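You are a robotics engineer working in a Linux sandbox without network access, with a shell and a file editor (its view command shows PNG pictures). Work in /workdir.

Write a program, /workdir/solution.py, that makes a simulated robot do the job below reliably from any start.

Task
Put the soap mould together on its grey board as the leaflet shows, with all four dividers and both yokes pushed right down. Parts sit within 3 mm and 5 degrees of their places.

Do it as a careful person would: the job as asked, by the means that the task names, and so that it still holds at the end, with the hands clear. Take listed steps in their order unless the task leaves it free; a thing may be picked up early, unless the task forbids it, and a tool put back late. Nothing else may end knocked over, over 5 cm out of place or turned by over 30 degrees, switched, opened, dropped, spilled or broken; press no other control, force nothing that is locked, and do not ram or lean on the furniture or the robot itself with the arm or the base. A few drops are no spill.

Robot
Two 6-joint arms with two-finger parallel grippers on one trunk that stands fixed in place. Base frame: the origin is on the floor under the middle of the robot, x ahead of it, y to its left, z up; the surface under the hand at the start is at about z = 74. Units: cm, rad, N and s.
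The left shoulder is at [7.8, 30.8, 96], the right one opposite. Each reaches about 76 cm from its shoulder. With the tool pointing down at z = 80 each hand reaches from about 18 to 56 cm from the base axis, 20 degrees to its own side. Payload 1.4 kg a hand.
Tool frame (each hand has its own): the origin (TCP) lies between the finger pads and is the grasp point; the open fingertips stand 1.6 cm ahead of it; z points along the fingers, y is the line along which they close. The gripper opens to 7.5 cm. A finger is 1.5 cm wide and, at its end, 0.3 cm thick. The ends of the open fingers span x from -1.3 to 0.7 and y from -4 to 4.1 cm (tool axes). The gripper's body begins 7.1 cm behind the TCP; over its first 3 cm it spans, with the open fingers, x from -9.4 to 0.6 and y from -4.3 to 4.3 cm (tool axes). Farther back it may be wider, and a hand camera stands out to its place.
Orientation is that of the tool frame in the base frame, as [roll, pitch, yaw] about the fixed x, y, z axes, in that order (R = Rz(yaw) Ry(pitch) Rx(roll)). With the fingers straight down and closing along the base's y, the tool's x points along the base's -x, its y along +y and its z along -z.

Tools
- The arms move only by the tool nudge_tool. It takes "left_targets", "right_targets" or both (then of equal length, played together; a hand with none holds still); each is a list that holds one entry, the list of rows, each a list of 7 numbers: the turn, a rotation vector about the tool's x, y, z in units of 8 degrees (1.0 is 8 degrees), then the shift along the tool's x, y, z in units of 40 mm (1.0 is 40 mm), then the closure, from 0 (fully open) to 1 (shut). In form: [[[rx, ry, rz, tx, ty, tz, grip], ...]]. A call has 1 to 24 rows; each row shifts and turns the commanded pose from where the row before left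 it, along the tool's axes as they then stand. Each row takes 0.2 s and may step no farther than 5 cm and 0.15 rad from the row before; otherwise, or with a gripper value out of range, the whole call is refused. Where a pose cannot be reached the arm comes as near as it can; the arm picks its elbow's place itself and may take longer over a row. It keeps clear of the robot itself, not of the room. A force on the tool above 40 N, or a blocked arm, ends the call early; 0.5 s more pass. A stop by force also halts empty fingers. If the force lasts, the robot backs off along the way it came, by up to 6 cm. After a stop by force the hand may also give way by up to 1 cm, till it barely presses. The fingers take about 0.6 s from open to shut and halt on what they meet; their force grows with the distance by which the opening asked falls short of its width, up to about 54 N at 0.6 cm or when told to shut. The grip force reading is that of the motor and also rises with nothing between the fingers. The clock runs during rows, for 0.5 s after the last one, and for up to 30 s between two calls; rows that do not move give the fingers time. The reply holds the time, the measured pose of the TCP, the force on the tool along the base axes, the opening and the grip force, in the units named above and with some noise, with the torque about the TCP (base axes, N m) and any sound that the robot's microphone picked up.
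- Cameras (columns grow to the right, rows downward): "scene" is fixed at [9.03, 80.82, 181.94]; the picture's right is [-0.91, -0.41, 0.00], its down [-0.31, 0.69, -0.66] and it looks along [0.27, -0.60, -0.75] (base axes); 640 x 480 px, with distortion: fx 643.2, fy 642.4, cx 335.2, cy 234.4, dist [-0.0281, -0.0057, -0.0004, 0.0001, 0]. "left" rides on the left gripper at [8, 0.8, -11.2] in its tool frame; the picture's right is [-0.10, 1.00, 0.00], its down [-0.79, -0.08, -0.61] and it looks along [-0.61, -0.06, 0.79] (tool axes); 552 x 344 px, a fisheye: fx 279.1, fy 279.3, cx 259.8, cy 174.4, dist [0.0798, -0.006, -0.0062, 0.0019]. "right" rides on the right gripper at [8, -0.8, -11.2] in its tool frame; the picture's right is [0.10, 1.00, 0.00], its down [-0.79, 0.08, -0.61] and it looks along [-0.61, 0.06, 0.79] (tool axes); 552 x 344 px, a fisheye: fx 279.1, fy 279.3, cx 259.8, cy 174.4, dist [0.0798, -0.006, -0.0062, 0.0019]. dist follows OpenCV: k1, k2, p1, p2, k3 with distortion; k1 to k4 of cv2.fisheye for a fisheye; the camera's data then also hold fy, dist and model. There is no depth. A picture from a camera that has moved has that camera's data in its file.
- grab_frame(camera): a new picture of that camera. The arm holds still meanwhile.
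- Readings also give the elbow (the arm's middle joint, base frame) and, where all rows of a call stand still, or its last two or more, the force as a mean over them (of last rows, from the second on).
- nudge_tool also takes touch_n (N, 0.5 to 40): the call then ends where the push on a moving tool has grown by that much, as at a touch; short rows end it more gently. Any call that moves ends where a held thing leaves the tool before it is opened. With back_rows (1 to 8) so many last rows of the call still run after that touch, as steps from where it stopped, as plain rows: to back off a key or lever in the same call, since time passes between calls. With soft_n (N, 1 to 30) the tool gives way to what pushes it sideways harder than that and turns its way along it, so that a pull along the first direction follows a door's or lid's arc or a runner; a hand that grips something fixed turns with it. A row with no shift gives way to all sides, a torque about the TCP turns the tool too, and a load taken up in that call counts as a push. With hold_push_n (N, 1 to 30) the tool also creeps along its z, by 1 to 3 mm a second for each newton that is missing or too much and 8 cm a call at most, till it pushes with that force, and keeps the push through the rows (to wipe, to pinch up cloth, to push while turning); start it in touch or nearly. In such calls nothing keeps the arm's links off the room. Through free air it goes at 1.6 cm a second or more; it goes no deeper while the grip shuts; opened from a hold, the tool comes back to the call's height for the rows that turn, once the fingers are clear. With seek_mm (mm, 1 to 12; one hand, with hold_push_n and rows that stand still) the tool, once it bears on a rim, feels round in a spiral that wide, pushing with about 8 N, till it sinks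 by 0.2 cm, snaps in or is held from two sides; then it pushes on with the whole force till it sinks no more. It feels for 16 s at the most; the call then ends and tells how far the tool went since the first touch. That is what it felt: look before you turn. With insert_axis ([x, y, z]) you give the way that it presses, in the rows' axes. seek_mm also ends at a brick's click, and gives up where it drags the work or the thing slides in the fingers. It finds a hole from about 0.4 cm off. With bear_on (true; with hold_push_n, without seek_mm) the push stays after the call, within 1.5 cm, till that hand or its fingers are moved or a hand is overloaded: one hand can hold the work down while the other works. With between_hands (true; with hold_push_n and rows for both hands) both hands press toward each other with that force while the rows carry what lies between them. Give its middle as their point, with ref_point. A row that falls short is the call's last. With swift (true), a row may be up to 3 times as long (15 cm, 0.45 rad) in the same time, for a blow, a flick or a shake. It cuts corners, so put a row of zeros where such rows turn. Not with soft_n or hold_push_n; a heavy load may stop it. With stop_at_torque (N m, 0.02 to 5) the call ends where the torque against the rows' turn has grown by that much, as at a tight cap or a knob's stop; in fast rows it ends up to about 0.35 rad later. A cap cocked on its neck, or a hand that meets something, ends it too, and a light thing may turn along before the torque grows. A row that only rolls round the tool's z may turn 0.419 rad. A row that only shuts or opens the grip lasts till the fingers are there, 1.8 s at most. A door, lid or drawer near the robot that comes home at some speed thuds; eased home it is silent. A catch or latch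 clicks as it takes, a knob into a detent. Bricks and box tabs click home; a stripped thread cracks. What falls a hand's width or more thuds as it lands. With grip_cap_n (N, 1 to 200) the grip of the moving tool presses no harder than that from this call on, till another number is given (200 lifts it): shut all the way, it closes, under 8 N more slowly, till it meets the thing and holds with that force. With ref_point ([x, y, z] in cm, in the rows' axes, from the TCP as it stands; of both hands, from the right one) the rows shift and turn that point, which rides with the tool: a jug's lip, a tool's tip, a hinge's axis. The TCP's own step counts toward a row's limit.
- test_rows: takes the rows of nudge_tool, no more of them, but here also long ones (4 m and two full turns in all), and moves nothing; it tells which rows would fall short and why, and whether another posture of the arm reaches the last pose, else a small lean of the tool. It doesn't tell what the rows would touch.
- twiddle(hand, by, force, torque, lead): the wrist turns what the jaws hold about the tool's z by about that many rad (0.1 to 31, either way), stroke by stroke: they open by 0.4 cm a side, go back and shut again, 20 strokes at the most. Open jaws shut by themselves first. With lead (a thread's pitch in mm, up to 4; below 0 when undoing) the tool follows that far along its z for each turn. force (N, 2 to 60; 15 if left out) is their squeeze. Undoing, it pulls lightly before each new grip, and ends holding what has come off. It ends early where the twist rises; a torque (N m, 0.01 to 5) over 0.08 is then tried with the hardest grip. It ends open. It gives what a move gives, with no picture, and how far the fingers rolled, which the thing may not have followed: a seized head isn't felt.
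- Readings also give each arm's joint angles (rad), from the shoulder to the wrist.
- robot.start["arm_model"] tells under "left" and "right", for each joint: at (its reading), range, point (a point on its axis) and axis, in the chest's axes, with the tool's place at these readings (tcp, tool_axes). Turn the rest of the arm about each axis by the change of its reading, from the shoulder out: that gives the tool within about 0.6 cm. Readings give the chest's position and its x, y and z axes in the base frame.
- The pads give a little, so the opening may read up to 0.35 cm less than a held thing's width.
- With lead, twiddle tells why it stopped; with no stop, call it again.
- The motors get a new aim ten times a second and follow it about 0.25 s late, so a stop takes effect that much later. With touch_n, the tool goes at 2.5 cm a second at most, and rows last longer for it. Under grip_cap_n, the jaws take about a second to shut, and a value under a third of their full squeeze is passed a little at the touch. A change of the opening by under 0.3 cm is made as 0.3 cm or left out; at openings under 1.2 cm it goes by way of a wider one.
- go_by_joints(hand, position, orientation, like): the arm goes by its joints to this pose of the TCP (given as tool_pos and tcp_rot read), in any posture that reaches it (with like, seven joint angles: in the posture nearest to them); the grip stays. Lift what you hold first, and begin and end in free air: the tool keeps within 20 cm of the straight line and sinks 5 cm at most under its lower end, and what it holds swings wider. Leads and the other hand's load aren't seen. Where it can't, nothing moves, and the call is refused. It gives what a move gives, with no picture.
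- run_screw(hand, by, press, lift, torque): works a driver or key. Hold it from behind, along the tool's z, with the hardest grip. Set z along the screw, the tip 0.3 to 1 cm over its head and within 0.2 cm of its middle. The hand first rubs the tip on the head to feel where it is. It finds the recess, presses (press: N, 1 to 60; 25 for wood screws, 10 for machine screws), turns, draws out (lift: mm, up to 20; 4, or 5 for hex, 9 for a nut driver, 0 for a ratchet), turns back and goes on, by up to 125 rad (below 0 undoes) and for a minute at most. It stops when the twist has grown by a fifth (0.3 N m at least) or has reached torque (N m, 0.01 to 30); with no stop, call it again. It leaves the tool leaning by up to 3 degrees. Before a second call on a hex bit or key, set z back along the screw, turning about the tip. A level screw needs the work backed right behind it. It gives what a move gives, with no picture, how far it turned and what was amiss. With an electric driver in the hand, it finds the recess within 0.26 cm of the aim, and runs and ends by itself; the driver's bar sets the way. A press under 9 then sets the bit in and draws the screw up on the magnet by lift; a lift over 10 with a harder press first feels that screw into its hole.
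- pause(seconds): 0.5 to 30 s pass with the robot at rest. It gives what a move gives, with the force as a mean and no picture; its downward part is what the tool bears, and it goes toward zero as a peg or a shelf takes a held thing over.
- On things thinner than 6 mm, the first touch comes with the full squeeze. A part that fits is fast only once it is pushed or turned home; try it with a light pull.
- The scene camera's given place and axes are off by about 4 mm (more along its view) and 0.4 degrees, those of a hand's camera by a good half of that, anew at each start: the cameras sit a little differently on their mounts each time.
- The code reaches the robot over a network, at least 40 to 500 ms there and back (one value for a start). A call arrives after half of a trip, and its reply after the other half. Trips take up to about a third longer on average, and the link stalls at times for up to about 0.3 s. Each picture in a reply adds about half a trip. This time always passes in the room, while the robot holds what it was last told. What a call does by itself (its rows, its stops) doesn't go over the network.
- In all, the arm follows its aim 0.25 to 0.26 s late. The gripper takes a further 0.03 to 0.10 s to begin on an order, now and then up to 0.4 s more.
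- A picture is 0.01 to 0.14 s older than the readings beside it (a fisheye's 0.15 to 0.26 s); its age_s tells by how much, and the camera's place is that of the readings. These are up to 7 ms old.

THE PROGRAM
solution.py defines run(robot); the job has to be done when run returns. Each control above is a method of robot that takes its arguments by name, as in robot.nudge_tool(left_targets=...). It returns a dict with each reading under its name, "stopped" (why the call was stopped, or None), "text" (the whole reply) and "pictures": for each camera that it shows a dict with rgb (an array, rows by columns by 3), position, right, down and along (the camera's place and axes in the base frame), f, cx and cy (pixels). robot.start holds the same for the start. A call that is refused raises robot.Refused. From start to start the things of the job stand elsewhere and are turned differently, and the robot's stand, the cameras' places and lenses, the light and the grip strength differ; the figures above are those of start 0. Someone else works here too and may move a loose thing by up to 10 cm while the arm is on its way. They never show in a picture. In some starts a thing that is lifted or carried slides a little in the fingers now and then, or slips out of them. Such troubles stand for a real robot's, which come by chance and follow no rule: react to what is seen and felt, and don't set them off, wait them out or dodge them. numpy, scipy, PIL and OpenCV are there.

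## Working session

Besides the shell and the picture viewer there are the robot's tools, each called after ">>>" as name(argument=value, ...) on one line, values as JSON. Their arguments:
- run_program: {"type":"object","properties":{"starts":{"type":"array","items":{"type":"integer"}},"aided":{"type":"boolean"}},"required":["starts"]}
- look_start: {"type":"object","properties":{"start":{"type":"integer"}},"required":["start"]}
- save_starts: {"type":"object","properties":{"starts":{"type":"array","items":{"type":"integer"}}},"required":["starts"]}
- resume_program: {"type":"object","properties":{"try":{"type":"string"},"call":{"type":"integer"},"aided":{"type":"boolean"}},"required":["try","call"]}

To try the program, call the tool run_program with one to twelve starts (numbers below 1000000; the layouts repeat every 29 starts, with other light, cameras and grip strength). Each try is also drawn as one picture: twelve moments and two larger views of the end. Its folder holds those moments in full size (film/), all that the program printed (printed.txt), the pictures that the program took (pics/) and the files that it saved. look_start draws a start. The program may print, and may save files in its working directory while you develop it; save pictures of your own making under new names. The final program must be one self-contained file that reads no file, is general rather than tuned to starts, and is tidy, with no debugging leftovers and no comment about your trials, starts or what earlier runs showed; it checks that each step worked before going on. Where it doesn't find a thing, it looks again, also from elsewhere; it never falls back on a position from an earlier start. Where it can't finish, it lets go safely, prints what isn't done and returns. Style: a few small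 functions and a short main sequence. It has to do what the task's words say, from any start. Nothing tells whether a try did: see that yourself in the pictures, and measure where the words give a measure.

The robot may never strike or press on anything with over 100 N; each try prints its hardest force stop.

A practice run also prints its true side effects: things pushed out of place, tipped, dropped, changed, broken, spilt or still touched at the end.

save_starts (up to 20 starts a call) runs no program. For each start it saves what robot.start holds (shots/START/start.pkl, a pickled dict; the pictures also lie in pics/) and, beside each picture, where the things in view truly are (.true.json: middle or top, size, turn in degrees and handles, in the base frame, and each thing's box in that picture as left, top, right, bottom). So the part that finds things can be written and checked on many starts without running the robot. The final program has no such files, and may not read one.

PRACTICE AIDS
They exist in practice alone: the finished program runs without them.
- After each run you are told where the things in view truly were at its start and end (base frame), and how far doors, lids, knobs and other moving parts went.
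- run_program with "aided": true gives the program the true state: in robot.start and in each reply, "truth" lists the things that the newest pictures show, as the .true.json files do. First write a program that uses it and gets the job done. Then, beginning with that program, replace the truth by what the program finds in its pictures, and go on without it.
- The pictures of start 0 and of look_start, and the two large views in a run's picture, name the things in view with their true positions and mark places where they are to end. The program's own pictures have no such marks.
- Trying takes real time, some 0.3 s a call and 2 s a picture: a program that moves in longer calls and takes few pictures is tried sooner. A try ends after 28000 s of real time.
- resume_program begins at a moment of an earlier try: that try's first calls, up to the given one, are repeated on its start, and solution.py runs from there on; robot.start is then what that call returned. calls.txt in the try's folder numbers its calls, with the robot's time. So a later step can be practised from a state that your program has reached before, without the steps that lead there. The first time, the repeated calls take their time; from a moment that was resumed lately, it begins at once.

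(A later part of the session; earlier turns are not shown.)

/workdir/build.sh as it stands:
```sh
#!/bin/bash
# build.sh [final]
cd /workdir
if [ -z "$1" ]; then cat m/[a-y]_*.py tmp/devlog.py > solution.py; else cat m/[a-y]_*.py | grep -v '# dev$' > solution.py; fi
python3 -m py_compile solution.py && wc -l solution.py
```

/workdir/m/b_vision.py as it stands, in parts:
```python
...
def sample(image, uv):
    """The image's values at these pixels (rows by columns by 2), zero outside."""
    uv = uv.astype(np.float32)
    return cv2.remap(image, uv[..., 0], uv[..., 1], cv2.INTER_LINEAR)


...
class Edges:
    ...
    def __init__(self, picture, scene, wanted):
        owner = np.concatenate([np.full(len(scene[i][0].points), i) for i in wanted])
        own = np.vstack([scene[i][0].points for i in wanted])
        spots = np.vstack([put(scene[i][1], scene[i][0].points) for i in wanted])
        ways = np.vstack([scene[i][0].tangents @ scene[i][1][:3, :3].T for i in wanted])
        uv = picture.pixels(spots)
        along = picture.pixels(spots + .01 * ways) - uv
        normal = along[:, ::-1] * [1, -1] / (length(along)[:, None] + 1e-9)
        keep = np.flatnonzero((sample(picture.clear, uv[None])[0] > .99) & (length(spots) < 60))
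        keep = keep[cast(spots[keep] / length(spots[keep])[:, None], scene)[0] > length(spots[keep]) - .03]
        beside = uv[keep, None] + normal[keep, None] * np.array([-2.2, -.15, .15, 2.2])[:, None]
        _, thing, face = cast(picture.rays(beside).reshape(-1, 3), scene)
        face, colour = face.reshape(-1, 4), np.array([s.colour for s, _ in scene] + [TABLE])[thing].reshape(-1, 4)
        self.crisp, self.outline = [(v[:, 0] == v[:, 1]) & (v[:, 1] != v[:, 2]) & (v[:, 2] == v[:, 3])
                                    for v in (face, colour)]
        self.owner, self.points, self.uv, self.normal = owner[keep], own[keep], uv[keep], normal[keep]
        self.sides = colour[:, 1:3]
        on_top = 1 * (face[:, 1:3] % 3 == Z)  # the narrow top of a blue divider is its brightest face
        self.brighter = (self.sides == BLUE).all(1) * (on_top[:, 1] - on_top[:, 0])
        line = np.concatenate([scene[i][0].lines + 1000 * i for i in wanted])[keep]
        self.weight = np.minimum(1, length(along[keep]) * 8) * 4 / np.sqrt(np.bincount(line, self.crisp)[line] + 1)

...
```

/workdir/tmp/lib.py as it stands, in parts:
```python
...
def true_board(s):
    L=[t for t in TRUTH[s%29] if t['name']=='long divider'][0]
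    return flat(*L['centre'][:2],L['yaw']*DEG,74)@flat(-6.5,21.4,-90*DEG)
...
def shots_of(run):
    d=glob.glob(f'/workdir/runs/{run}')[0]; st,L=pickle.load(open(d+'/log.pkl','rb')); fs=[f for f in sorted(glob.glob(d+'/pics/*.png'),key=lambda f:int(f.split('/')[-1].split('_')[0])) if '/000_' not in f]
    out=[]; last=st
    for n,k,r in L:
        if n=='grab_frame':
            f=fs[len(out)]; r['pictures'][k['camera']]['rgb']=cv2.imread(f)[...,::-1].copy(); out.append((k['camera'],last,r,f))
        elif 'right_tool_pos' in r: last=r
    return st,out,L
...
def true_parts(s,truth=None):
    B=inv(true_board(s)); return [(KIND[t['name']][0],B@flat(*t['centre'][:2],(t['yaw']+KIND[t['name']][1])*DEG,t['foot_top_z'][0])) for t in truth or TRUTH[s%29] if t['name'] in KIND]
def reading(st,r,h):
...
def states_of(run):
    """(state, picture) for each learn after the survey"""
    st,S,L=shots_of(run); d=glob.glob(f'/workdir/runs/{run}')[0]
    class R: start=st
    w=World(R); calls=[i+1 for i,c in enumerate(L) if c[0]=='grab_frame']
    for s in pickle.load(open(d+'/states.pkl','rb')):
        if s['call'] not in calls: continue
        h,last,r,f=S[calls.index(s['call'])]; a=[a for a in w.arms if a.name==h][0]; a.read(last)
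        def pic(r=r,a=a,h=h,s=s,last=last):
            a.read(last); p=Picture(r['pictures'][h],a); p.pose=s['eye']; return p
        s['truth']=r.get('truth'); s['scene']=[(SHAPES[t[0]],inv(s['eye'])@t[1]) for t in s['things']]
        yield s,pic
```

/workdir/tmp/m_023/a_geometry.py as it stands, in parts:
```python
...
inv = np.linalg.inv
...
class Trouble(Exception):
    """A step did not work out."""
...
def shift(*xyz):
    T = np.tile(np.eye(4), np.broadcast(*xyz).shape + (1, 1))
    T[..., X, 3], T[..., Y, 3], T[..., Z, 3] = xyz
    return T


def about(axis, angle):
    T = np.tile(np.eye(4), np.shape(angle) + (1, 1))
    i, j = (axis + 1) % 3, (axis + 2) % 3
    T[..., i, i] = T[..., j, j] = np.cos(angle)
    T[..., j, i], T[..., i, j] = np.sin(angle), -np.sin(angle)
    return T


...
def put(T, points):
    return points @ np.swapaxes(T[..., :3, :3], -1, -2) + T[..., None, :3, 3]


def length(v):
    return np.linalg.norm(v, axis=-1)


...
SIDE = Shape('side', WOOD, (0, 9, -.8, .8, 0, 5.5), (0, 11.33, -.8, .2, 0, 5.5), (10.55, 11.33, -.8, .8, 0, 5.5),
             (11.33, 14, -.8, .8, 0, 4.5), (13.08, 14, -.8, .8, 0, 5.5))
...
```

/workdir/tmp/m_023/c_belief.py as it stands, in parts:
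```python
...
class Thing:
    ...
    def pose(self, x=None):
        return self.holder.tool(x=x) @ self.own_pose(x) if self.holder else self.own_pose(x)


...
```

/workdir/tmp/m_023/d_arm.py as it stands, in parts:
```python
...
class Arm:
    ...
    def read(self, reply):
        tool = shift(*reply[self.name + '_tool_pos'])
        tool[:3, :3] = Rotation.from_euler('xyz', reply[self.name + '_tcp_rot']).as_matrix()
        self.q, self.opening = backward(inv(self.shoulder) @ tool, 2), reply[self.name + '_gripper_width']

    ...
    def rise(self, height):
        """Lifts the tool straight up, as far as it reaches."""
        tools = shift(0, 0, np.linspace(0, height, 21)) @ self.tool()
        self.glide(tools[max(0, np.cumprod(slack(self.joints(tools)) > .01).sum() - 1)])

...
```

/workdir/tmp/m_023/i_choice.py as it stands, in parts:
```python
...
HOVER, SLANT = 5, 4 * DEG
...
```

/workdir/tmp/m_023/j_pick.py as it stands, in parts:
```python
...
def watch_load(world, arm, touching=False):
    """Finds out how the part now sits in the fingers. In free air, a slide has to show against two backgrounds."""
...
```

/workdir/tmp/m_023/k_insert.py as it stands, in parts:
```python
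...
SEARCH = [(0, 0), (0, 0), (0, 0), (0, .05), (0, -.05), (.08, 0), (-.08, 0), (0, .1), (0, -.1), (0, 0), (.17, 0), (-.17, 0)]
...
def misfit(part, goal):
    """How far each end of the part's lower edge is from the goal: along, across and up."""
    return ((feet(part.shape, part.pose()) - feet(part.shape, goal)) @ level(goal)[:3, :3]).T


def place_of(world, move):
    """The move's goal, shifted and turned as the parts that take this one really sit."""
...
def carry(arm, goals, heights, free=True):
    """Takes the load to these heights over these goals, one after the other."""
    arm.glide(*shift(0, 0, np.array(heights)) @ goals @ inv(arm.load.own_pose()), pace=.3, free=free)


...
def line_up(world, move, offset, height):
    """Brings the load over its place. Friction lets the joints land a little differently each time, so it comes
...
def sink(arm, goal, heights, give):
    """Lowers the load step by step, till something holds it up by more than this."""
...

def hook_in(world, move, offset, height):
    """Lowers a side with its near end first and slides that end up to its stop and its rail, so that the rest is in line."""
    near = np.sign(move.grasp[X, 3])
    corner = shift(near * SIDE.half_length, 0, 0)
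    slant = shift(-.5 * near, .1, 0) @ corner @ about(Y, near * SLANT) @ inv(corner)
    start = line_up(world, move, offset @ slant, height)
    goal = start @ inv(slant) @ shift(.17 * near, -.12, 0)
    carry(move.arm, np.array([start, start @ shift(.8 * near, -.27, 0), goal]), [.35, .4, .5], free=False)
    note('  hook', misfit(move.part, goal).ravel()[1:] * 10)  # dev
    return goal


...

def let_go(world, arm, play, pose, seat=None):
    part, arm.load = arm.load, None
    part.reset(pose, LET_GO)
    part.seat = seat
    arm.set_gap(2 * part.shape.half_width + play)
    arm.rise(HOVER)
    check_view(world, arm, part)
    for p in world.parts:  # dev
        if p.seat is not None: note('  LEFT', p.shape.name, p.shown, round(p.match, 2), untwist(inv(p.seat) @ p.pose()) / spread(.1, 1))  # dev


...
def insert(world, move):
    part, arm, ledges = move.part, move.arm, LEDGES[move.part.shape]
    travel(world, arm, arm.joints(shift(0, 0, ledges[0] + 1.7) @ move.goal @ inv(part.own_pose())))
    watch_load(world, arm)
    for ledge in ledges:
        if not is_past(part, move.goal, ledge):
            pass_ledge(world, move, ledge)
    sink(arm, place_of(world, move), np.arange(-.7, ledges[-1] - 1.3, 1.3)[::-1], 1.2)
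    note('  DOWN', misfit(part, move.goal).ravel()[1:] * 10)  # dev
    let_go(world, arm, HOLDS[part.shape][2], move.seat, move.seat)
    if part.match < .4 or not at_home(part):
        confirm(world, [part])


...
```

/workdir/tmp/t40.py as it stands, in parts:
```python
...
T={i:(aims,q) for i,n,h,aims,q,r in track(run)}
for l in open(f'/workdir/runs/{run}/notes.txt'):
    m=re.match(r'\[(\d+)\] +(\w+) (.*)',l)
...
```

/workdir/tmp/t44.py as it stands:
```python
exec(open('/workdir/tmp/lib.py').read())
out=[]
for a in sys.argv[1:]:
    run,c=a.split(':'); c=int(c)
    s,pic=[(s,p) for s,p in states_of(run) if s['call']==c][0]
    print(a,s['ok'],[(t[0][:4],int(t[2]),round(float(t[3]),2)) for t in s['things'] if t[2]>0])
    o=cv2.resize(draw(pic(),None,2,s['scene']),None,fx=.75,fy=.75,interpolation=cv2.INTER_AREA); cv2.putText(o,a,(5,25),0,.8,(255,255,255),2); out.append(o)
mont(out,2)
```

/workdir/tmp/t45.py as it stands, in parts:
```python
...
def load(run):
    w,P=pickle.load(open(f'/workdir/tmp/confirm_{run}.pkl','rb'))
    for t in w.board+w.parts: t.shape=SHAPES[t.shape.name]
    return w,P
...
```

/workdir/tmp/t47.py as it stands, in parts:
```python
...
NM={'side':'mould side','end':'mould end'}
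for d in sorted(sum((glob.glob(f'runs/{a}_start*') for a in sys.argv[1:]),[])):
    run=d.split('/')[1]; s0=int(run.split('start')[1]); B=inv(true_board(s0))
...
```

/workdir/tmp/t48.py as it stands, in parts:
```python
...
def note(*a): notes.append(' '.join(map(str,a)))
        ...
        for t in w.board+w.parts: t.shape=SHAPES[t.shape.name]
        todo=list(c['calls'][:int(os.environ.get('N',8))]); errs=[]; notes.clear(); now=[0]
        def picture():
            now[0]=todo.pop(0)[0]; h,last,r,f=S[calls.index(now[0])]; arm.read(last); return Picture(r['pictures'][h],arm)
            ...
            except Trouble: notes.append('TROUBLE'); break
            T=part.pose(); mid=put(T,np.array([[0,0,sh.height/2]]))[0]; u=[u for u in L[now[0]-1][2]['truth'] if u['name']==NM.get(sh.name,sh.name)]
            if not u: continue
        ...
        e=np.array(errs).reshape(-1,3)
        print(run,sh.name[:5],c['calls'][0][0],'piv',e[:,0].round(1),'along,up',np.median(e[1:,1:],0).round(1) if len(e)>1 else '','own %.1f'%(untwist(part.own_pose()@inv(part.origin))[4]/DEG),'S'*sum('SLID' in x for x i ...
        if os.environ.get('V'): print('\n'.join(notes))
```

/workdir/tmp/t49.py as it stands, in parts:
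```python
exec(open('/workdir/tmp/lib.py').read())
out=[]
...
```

```bash
cd /workdir; cat > tmp/t50.py <<'E'
exec(open('/workdir/tmp/lib.py').read())
import re
rows=[]
for d in sorted(sum((glob.glob(f'runs/{a}_start*') for a in sys.argv[1:]),[])):
    run=d.split('/')[1]; s0=int(run.split('start')[1]); B=inv(true_board(s0))
    st,L=pickle.load(open(d+'/log.pkl','rb')); S={s['call']:s for s in pickle.load(open(d+'/states.pkl','rb'))}
    for l in open(d+'/notes.txt'):
        m=re.match(r'\[(\d+)\] +DIP 1.15 \[(.*)\]',l)
        if not m: continue
        c=int(m[1]); v=np.array(m[2].split(),float); t=[t for t in S[c]['things'] if t[4]][0]
        u=min([u for u in L[c-1][2]['truth'] if 'side' in u['name']],key=lambda u:length(put(B,np.array([u['centre']]))[0]-t[1][:3,3]))
        mid=put(B,np.array([u['centre']]))[0][2]-4.2; lo=u['foot_top_z'][0]-75.4
        rows.append((round(v[3:].max(),1),round(v[3:].min(),1),round(10*(2*mid-lo+.05)),round(10*lo),v[0],run,c))
for r in sorted(rows):
    if 3.5<r[0]<9.5: print(*r)
print(len(rows))
E
python3 tmp/t50.py 021 022 023
```

```text
3.6 3.1 2 0 0.65 021_start82 149
3.7 -0.8 1 0 0.91 023_start102 113
3.7 3.0 5 3 0.2 021_start58 187
4.0 -0.1 1 0 -1.0 023_start101 89
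4.0 0.1 1 0 0.47 022_start42 171
4.0 2.7 2 0 1.46 021_start69 111
4.2 2.1 2 0 -0.87 022_start30 123
4.2 4.2 5 2 -1.2 021_start67 72
4.3 1.3 1 0 0.39 021_start77 307
4.3 1.9 2 0 -0.96 022_start61 81
4.3 2.4 2 0 2.34 021_start67 184
4.8 2.0 2 0 2.29 021_start67 168
4.9 2.3 2 0 1.42 021_start69 90
5.0 2.8 2 0 2.2 021_start67 152
5.1 -4.4 2 0 0.58 023_start103 108
5.1 2.6 2 0 0.78 021_start77 135
5.4 3.7 5 0 2.13 021_start67 135
5.4 4.9 6 5 0.91 022_start31 74
5.6 2.8 2 0 1.81 021_start67 113
5.6 3.3 5 0 -2.06 021_start61 61
5.6 4.3 2 0 0.87 021_start77 155
5.7 4.7 2 0 0.82 021_start77 197
5.8 2.1 8 0 0.18 021_start69 183
5.8 2.4 1 0 0.7 021_start77 174
5.9 1.1 1 0 1.0 023_start106 228
6.2 2.3 10 1 0.24 021_start69 162
6.2 5.1 6 5 1.45 022_start89 156
6.3 0.9 1 0 1.04 023_start106 204
6.4 2.2 10 1 -1.07 021_start69 145
6.5 0.6 1 0 1.33 023_start106 160
6.5 1.3 1 0 1.01 023_start106 184
6.6 0.1 1 0 1.34 023_start106 121
6.6 5.1 5 0 1.24 021_start77 271
6.7 1.7 8 0 -0.1 022_start89 213
6.7 4.7 5 0 0.9 021_start77 239
6.7 5.1 5 0 0.44 021_start77 230
6.8 2.1 8 0 -0.04 021_start85 313
6.8 4.6 7 4 -0.96 022_start62 125
6.9 4.9 8 3 -0.43 022_start89 236
6.9 6.9 9 2 0.63 021_start69 80
7.0 4.6 5 0 -3.09 021_start61 84
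7.1 2.2 1 0 1.0 023_start106 142
7.3 1.0 11 0 -1.77 023_start103 88
7.3 3.6 9 2 0.23 021_start69 214
7.3 4.9 9 3 0.44 021_start85 336
7.4 4.5 11 2 0.87 021_start69 194
7.5 2.1 8 0 0.23 023_start109 172
7.6 3.2 9 2 -0.03 023_start109 100
7.7 4.5 4 4 -0.4 022_start42 133
7.8 1.7 8 0 0.32 023_start109 150
7.8 3.6 8 3 0.01 021_start61 379
7.8 4.1 8 3 0.09 021_start85 295
8.0 2.8 10 1 0.98 021_start69 203
8.2 2.2 11 2 -1.79 021_start58 103
8.2 3.7 9 4 0.28 021_start62 177
8.2 5.3 9 4 0.18 021_start61 399
8.3 4.7 9 3 0.59 021_start61 440
8.3 5.5 6 5 -0.53 022_start42 119
8.4 1.4 8 0 0.08 021_start85 230
8.5 1.9 11 0 0.75 023_start109 132
8.5 5.8 11 6 -0.97 021_start62 243
8.6 6.0 6 0 -3.11 021_start61 129
8.7 1.2 2 0 -2.21 021_start61 107
8.8 1.0 8 0 1.26 021_start85 219
8.8 3.7 9 3 -1.63 021_start62 105
8.8 5.9 6 5 -0.35 022_start42 148
8.9 2.0 12 0 3.96 023_start109 191
8.9 6.4 11 6 -0.22 021_start62 128
8.9 7.3 10 7 1.94 022_start62 71
9.0 6.5 7 4 0.2 022_start61 71
9.0 6.9 9 6 0.64 021_start61 357
9.1 2.4 10 1 0.81 023_start109 115
9.4 6.1 11 4 1.57 021_start61 457
9.4 7.7 8 0 -0.96 021_start61 152
9.4 7.8 11 7 0.04 021_start58 126
175
```

```bash
cd /workdir; python3 - <<'E'
p='m/k_insert.py'; s=open(p).read()
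old=s[s.index('def hook_in'):s.index('def let_go')]
new='''def dip(world, move, offset, ledge):
    goal = line_up(world, move, offset, ledge + .35 + .02 * move.part.shape.half_length)
    sink(move.arm, goal, (ledge - .65, ledge - 1.3), .45)


def hook_in(world, move, offset, ledge):
    """Lowers a side with its near end first and leans that end on its stop and its rail, so that the rest is in line."""
    near = np.sign(move.grasp[X, 3])
    corner = shift(near * SIDE.half_length, 0, 0)
    slant = shift(-.5 * near, .1, 0) @ corner @ about(Y, near * SLANT) @ inv(corner)
    start = line_up(world, move, offset @ slant, ledge + .6)
    goal = start @ inv(slant) @ shift(.45 * near, -.15, 0)
    carry(move.arm, np.array([start, start @ shift(.9 * near, -.25, 0), goal, goal]), [.15, .15, .3, -.5], free=False)
    note('  hook', misfit(move.part, place_of(world, move)).ravel()[1:] * 10)  # dev


def is_past(move, ledge):
    return misfit(move.part, move.goal)[Z].max() < ledge - (.55 if move.part.shape is SIDE else .68)


def pass_ledge(world, move, ledge):
    """Dips the load past a ledge; where it catches, lifts it and tries again, later a little aside."""
    part, arm = move.part, move.arm
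    for along, across in SEARCH:
        (hook_in if part.shape is SIDE else dip)(world, move, shift(along, across, 0), ledge)
        watch_load(world, arm, touching=True)
        note('  DIP', ledge, misfit(part, place_of(world, move)).ravel()[1:] * 10, along, across)  # dev
        if is_past(move, ledge):
            return
        arm.rise(max(.3, ledge + .5 + .02 * part.shape.half_length - misfit(part, move.goal)[Z].min()))
    raise Trouble(f'the {part.shape.name} does not go in')


'''
s=s.replace(old,new).replace('if not is_past(part, move.goal, ledge):','if not is_past(move, ledge):')
open(p,'w').write(s)
E
./build.sh; awk -F'[][]' '$2>=50 && $2<=115' runs/023_start103/notes.txt | grep -E 'load|SLID|LEFT|CONF' | cut -c1-130; python3 tmp/t44.py 023_start103:61 023_start103:64 023_start103:73 023_start103:108
```

```text
1477 solution.py
[51]   load 78.0 0.59 open 1.54 [ 0.01  0.02 -0.02  0.13  0.23  0.09] 0.0
[55]   load 79.0 0.58 open 1.54 [-0.02  0.02 -0.01  0.2   0.23  0.02] 0.0
[61]   load 79.0 0.43 open 1.54 [-0.02  0.03 -0.02  0.26  0.22  0.02] 0.0
[64]   load 77.0 0.39 open 1.54 [-0.02  0.03 -0.02  0.29  0.2   0.02] 0.0
[64]   SLID [-0.    0.    0.01  0.03 -0.01 -0.04] 6 78.0 0.4
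[70]   load 77.0 0.4 open 1.54 [-0.03  0.03 -0.01  0.32  0.2  -0.04] 0.0
[73]   load 76.0 0.37 open 1.54 [-0.03  0.03 -0.02  0.32  0.19 -0.03] 0.0
[73]   SLID [-0.02 -0.01  0.07 -0.05 -0.35 -0.  ] 6 78.0 0.38
[79]   load 80.0 0.39 open 1.54 [-0.05  0.02  0.06  0.23  0.02 -0.03] 0.0
[82]   load 79.0 0.39 open 1.54 [-0.05  0.02  0.07  0.22  0.03 -0.03] 0.0
[82]   SLID [-0.   -0.    0.01  0.02  0.03 -0.03] 6 78.0 0.4
[88]   load 69.0 0.71 open 1.54 [-0.06  0.02  0.06  0.25  0.01 -0.06] 0.14
[95]   load 93.0 0.69 open 1.54 [-0.03  0.03  0.05  0.14  0.06 -0.15] 0.0
[100]   load 83.0 0.6 open 1.54 [-0.03  0.04  0.04  0.15  0.04 -0.15] 0.0
[103]   load 84.0 0.82 open 1.54 [-0.03  0.04  0.02  0.15 -0.01 -0.15] 0.0
[108]   load 64.0 0.45 open 1.54 [-0.02  0.03  0.04  0.15 -0.01 -0.15] 0.2
[108]   SLID [-0.21 -0.   -0.21 -0.02  2.36 -0.02] 6 41.0 0.34
[113]   LEFT side 246.0 0.93 [ 0.43 -0.42  0.27  0.7   0.24 -0.33]
023_start103:61 True [('boar', 287, 0.56), ('plat', 127, 0.66), ('side', 79, 0.43), ('end', 52, 0.56), ('long', 38, 0.39), ('yoke', 92, 0.88)]
023_start103:64 True [('boar', 307, 0.55), ('plat', 183, 0.77), ('side', 77, 0.39), ('end', 104, 0.78), ('long', 47, 0.45), ('yoke', 98, 0.96)]
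023_start103:73 True [('boar', 350, 0.65), ('plat', 197, 0.77), ('side', 76, 0.37), ('end', 125, 0.85), ('long', 56, 0.55), ('yoke', 89, 1.0)]
023_start103:108 True [('boar', 301, 0.72), ('plat', 153, 0.51), ('side', 64, 0.45), ('end', 3, 1.0), ('long', 16, 0.56), ('yoke', 74, 0.97)]
```

View /workdir/tmp/a.png

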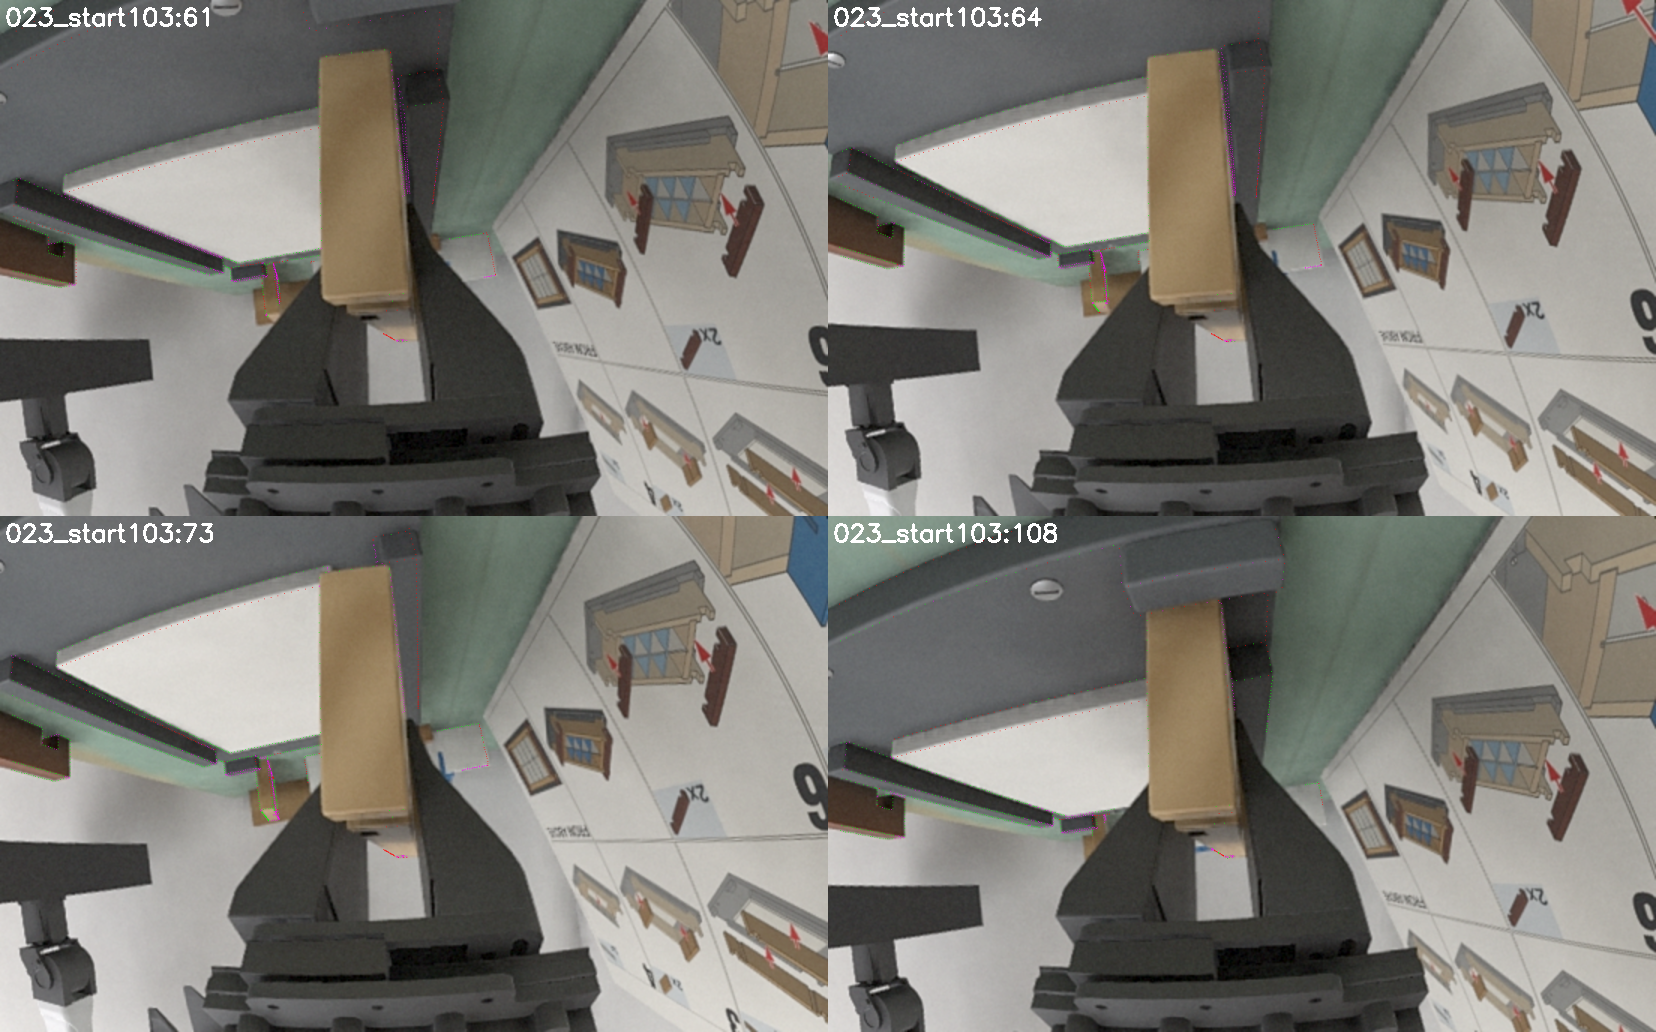

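```bash
cd /workdir; export OMP_NUM_THREADS=1; python3 tmp/replay2.py 023_start103 | tail -1 & python3 tmp/replay2.py 023_start105 | tail -1; wait
python3 - <<'E'
p='tmp/t48.py'; s=open(p).read()
s=s.replace("todo=list(","ms=[]; todo=list(").replace("            T=part.pose(); mid","            ms.append(part.match if part.shown>25 else 1); T=part.pose(); mid").replace("'own %.1f'","'m %.2f'%min(ms+[1]),'own %.1f'")
open(p,'w').write(s)
E
time (python3 tmp/t48.py all 0/2 > tmp/o0 & python3 tmp/t48.py all 1/2 > tmp/o1; wait); sort tmp/o0 tmp/o1 > tmp/all_old.txt
```

```text
023_start105 10 467 467
023_start103 10 487 487
real	3m22.661s
user	6m21.892s
sys	0m2.198s
```

```bash
cd /workdir; export OMP_NUM_THREADS=1; python3 - <<'E'
p='m/b_vision.py'; s=open(p).read()
s=s.replace('''        keep = np.flatnonzero((sample(picture.clear, uv[None])[0] > .99) & (length(spots) < 60))
''','''        end_on = abs((ways * spots).sum(1)) > .94 * length(spots)
        keep = np.flatnonzero((sample(picture.clear, uv[None])[0] > .99) & (length(spots) < 60) & ~end_on)
''')
open(p,'w').write(s)
E
(python3 tmp/t48.py all 0/2 > tmp/o0 & python3 tmp/t48.py all 1/2 > tmp/o1; wait); sort tmp/o0 tmp/o1 > tmp/all_new.txt
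cat > tmp/t51.py <<'E'
import re,sys,numpy as np
def rd(f):
    o={}
    for l in open(f):
        m=re.match(r'(\S+) (\w+) +(\d+) piv \[(.*?)\] along,up (?:\[(.*?)\])? m (\S+) own (\S+) ?(\S*) ?(\S*)',l)
        if m and m[4].strip(): o[m[1],m[2],m[3]]=(np.median(np.array(m[4].split(),float)),np.array((m[5] or '0 0').split(),float),float(m[6]),m[8]+m[9])
    return o
a,b=rd(sys.argv[1]),rd(sys.argv[2])
for sh in 'side end long cross yoke'.split():
    for o in a,b:
        v=[x for k,x in o.items() if k[1]==sh]; print(sh,len(v),'piv',np.percentile([abs(x[0]) for x in v],[50,80,95]).round(2),'along,up',np.percentile([abs(x[1]) for x in v],80,0).round(2),'match',np.sort([x[2] for x in v])[:7],'S',sum(len(x[3]) for x in v))
for k in a:
    if k in b and (abs(a[k][0]-b[k][0])>1 or a[k][3]!=b[k][3]): print(k,a[k],b[k])
E
python3 tmp/t51.py tmp/all_old.txt tmp/all_new.txt
```

```text
side 33 piv [0.2  0.61 1.21] along,up [1.8  1.56] match [0.38 0.41 0.54 0.64 0.65 0.69 0.7 ] S 21
side 33 piv [0.2  0.73 1.34] along,up [1.9  1.66] match [0.55 0.61 0.62 0.62 0.66 0.69 0.69] S 15
end 32 piv [0.15 0.34 0.59] along,up [0.98 1.28] match [0.51 0.59 0.59 0.68 0.69 0.71 0.71] S 18
end 32 piv [0.12 0.3  0.47] along,up [1.   1.24] match [0.34 0.5  0.53 0.56 0.59 0.61 0.67] S 8
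long 15 piv [0.1  0.26 0.59] along,up [2.22 1.32] match [0.55 0.68 0.69 0.7  0.7  0.7  0.71] S 6
long 15 piv [0.15 0.26 0.52] along,up [1.84 1.4 ] match [0.6  0.68 0.69 0.7  0.7  0.71 0.74] S 5
cross 46 piv [0.4  2.65 5.1 ] along,up [0.7 1.4] match [0.62 0.68 0.7  0.74 0.74 0.75 0.77] S 5
cross 46 piv [0.4  2.65 5.1 ] along,up [0.7 1.4] match [0.62 0.68 0.7  0.74 0.74 0.75 0.77] S 5
yoke 30 piv [0.1  0.3  0.45] along,up [0.7  1.24] match [0.5  0.53 0.54 0.59 0.61 0.62 0.73] S 13
yoke 30 piv [0.12 0.35 0.5 ] along,up [0.7 1.1] match [0.51 0.54 0.56 0.61 0.62 0.63 0.66] S 11
('021_start61', 'end', '496') (np.float64(0.3), array([ 1.3, -1.4]), 0.59, 'SS') (np.float64(0.1), array([-0.4,  4. ]), 0.56, 'S')
('021_start61', 'end', '543') (np.float64(-0.5), array([0., 0.]), 0.76, 'STROUBLE') (np.float64(7.8), array([-1.2, 15.2]), 0.34, 'SSS')
('021_start69', 'end', '237') (np.float64(-0.7000000000000001), array([ 0.1, -2.5]), 0.51, 'S') (np.float64(-0.2), array([ 0.7, -0.8]), 0.8, '')
('021_start82', 'end', '163') (np.float64(0.2), array([ 0.7, -0.6]), 0.76, 'S') (np.float64(0.0), array([ 0.4, -0.4]), 1.0, '')
('021_start82', 'yoke', '518') (np.float64(0.0), array([0.1, 0.3]), 0.53, '') (np.float64(-0.4), array([0.1, 1.1]), 0.89, 'S')
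('022_start30', 'yoke', '435') (np.float64(0.1), array([ 0.8, -1.4]), 0.88, 'SS') (np.float64(0.1), array([ 0.7, -0.1]), 0.79, 'S')
('022_start69', 'end', '124') (np.float64(-0.1), array([0.7, 0. ]), 0.8, 'S') (np.float64(0.1), array([ 1.1, -0.1]), 0.82, '')
('023_start100', 'side', '54') (np.float64(0.2), array([ 1.2, -0.3]), 0.54, 'SS') (np.float64(-0.25), array([1. , 5.3]), 0.69, '')
('023_start101', 'long', '207') (np.float64(0.1), array([3.5, 0.1]), 0.55, 'S') (np.float64(-0.15), array([ 1.2, -0.6]), 0.6, '')
('023_start101', 'yoke', '478') (np.float64(0.1), array([-0.3, -1.9]), 0.78, 'S') (np.float64(0.0), array([-0.1, -1.7]), 0.7, '')
('023_start103', 'side', '51') (np.float64(-0.1), array([2.7, 1. ]), 0.38, 'SSS') (np.float64(0.0), array([3.1, 1. ]), 0.86, '')
('023_start105', 'yoke', '429') (np.float64(-0.04999999999999999), array([-0.3,  0.4]), 0.86, 'S') (np.float64(0.05), array([-0.2,  0.1]), 0.62, '')
('023_start106', 'end', '242') (np.float64(-0.15000000000000002), array([ 0.7, -2.4]), 0.69, 'S') (np.float64(-0.2), array([ 0.4, -1.3]), 0.53, '')
('023_start106', 'side', '49') (np.float64(-0.2), array([1. , 1.5]), 0.41, 'SSS') (np.float64(-1.4), array([0.4, 3.5]), 0.71, 'SS')
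```

```bash
cd /workdir; cp tmp/m_023/b_vision.py m/b_vision.py; grep TROUBLE tmp/all_old.txt; N=12 V=1 python3 tmp/t48.py end 0/1 021_start61 | tail -12 | cut -c1-150;  N=14 V=1 python3 tmp/t48.py side 0/1 022_start89 | head -20| cut -c1-150; grep -h SLID runs/02[23]*/notes.txt | awk '{print $(NF-1), $NF}' | sort -k2 -n | head -20 | tr '\n' ';'
```

```text
021_start61 end 543 piv [-0.5] along,up  m 0.76 own 10.9 S TROUBLE
  load 75.0 0.48 open 1.33 [ 0.09  0.05 -0.02  0.05  0.28  0.19] 0.33
  load 71.0 0.49 open 1.33 [ 0.08  0.05 -0.02  0.05  0.31  0.18] 0.44
  SLID [-0.    0.01  0.25  0.04  3.92 -0.09] 6 69.0 0.71
  load 65.0 0.63 open 1.33 [0.06 0.06 0.23 0.16 4.26 0.07] 0.0
  load 65.0 0.66 open 1.33 [0.09 0.07 0.24 0.22 4.26 0.05] 0.01
  load 62.0 0.66 open 1.33 [0.06 0.07 0.27 0.31 4.23 0.04] 0.01
021_start61 end 543 piv [-0.5] along,up  m 0.77 own 10.9 S TROUBLE
  load 83.0 0.77 open 1.33 [ 0.04  0.03 -0.05 -0.15 -0.24  0.07] 0.0
  load 81.0 0.23 open 1.3 [ 0.02  0.04 -0.02 -0.17 -0.27  0.11] 0.16
  load 81.0 0.28 open 1.3 [ 0.02  0.04 -0.02 -0.17 -0.27  0.11] 0.14
  SLID [ 0.07 -0.   -0.21  0.   11.2   0.  ] 6 71.0 0.32
TROUBLE
022_start89 side 48 piv [  0.2  -0.6  -0.   -0.2  -0.   -1.1  -1.6  -1.7 -14. ] along,up [2.1 0.2] m 0.42 own 15.0 SSSSS 
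  load 100.0 0.79 open 1.55 [ 0.07 -0.01 -0.03 -0.48  0.05 -0.18] 0.16
  load 97.0 0.38 open 1.55 [ 0.07 -0.01 -0.05 -0.53  0.02 -0.13] 0.6
  load 99.0 0.38 open 1.55 [ 0.06 -0.01 -0.04 -0.53  0.03 -0.11] 0.59
  SLID [0.1  0.01 0.15 0.16 3.1  0.05] 6 110.0 0.67
  load 79.0 0.42 open 1.55 [ 0.15  0.    0.13 -0.33  3.26 -0.04] 0.73
  load 104.0 0.53 open 1.55 [ 0.15  0.    0.11 -0.28  3.38 -0.04] 0.58
  SLID [-0.04  0.   -0.06  0.08 -0.1  -0.05] 1 101.0 0.89
  load 73.0 0.86 open 1.55 [ 0.1   0.01  0.04 -0.21  3.46 -0.09] 0.0
  load 73.0 0.85 open 1.55 [ 0.09  0.01  0.02 -0.21  3.45 -0.09] 0.0
  load 82.0 0.7 open 1.55 [ 0.08  0.01  0.04 -0.21  3.55 -0.1 ] 0.58
  load 105.0 0.74 open 1.55 [ 0.09  0.01  0.04 -0.18  3.64 -0.11] 0.5
  SLID [-0.12  0.   -0.18  0.04 -0.83 -0.02] 1 86.0 0.64
  load 84.0 0.2 open 1.55 [-0.04  0.   -0.1  -0.16  2.79 -0.15] 0.51
  SLID [-0.11 -0.01 -0.13 -0.05  4.8  -0.07] 6 97.0 0.42
  load 85.0 0.36 open 1.55 [-0.16 -0.   -0.23 -0.2   7.68 -0.22] 0.0
  load 106.0 0.5 open 1.55 [-0.15  0.   -0.23 -0.16  7.69 -0.22] 0.0
  load 108.0 0.02 open 1.55 [-0.15  0.   -0.26 -0.14  7.65 -0.23] 0.58
  load 106.0 0.36 open 1.55 [-0.14  0.   -0.26 -0.12  7.64 -0.23] 0.19
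  SLID [0.04 0.   0.2  0.07 7.35 0.07] 6 62.0 0.76
52.0 0.25;41.0 0.34;78.0 0.38;115.0 0.39;78.0 0.4;78.0 0.4;81.0 0.41;55.0 0.49;125.0 0.53;79.0 0.58;82.0 0.62;38.0 0.63;47.0 0.66;67.0 0.66;69.0 0.72;37.0 0.73;34.0 0.74;51.0 0.75;78.0 0.77;55.0 0.78;Exception ignored on flushing sys.stdout:
BrokenPipeError: [Errno 32] Broken pipe
```

```bash
cd /workdir; ./build.sh; diff -r m tmp/m_023 | grep -c .
```

```text
1477 solution.py
54
```

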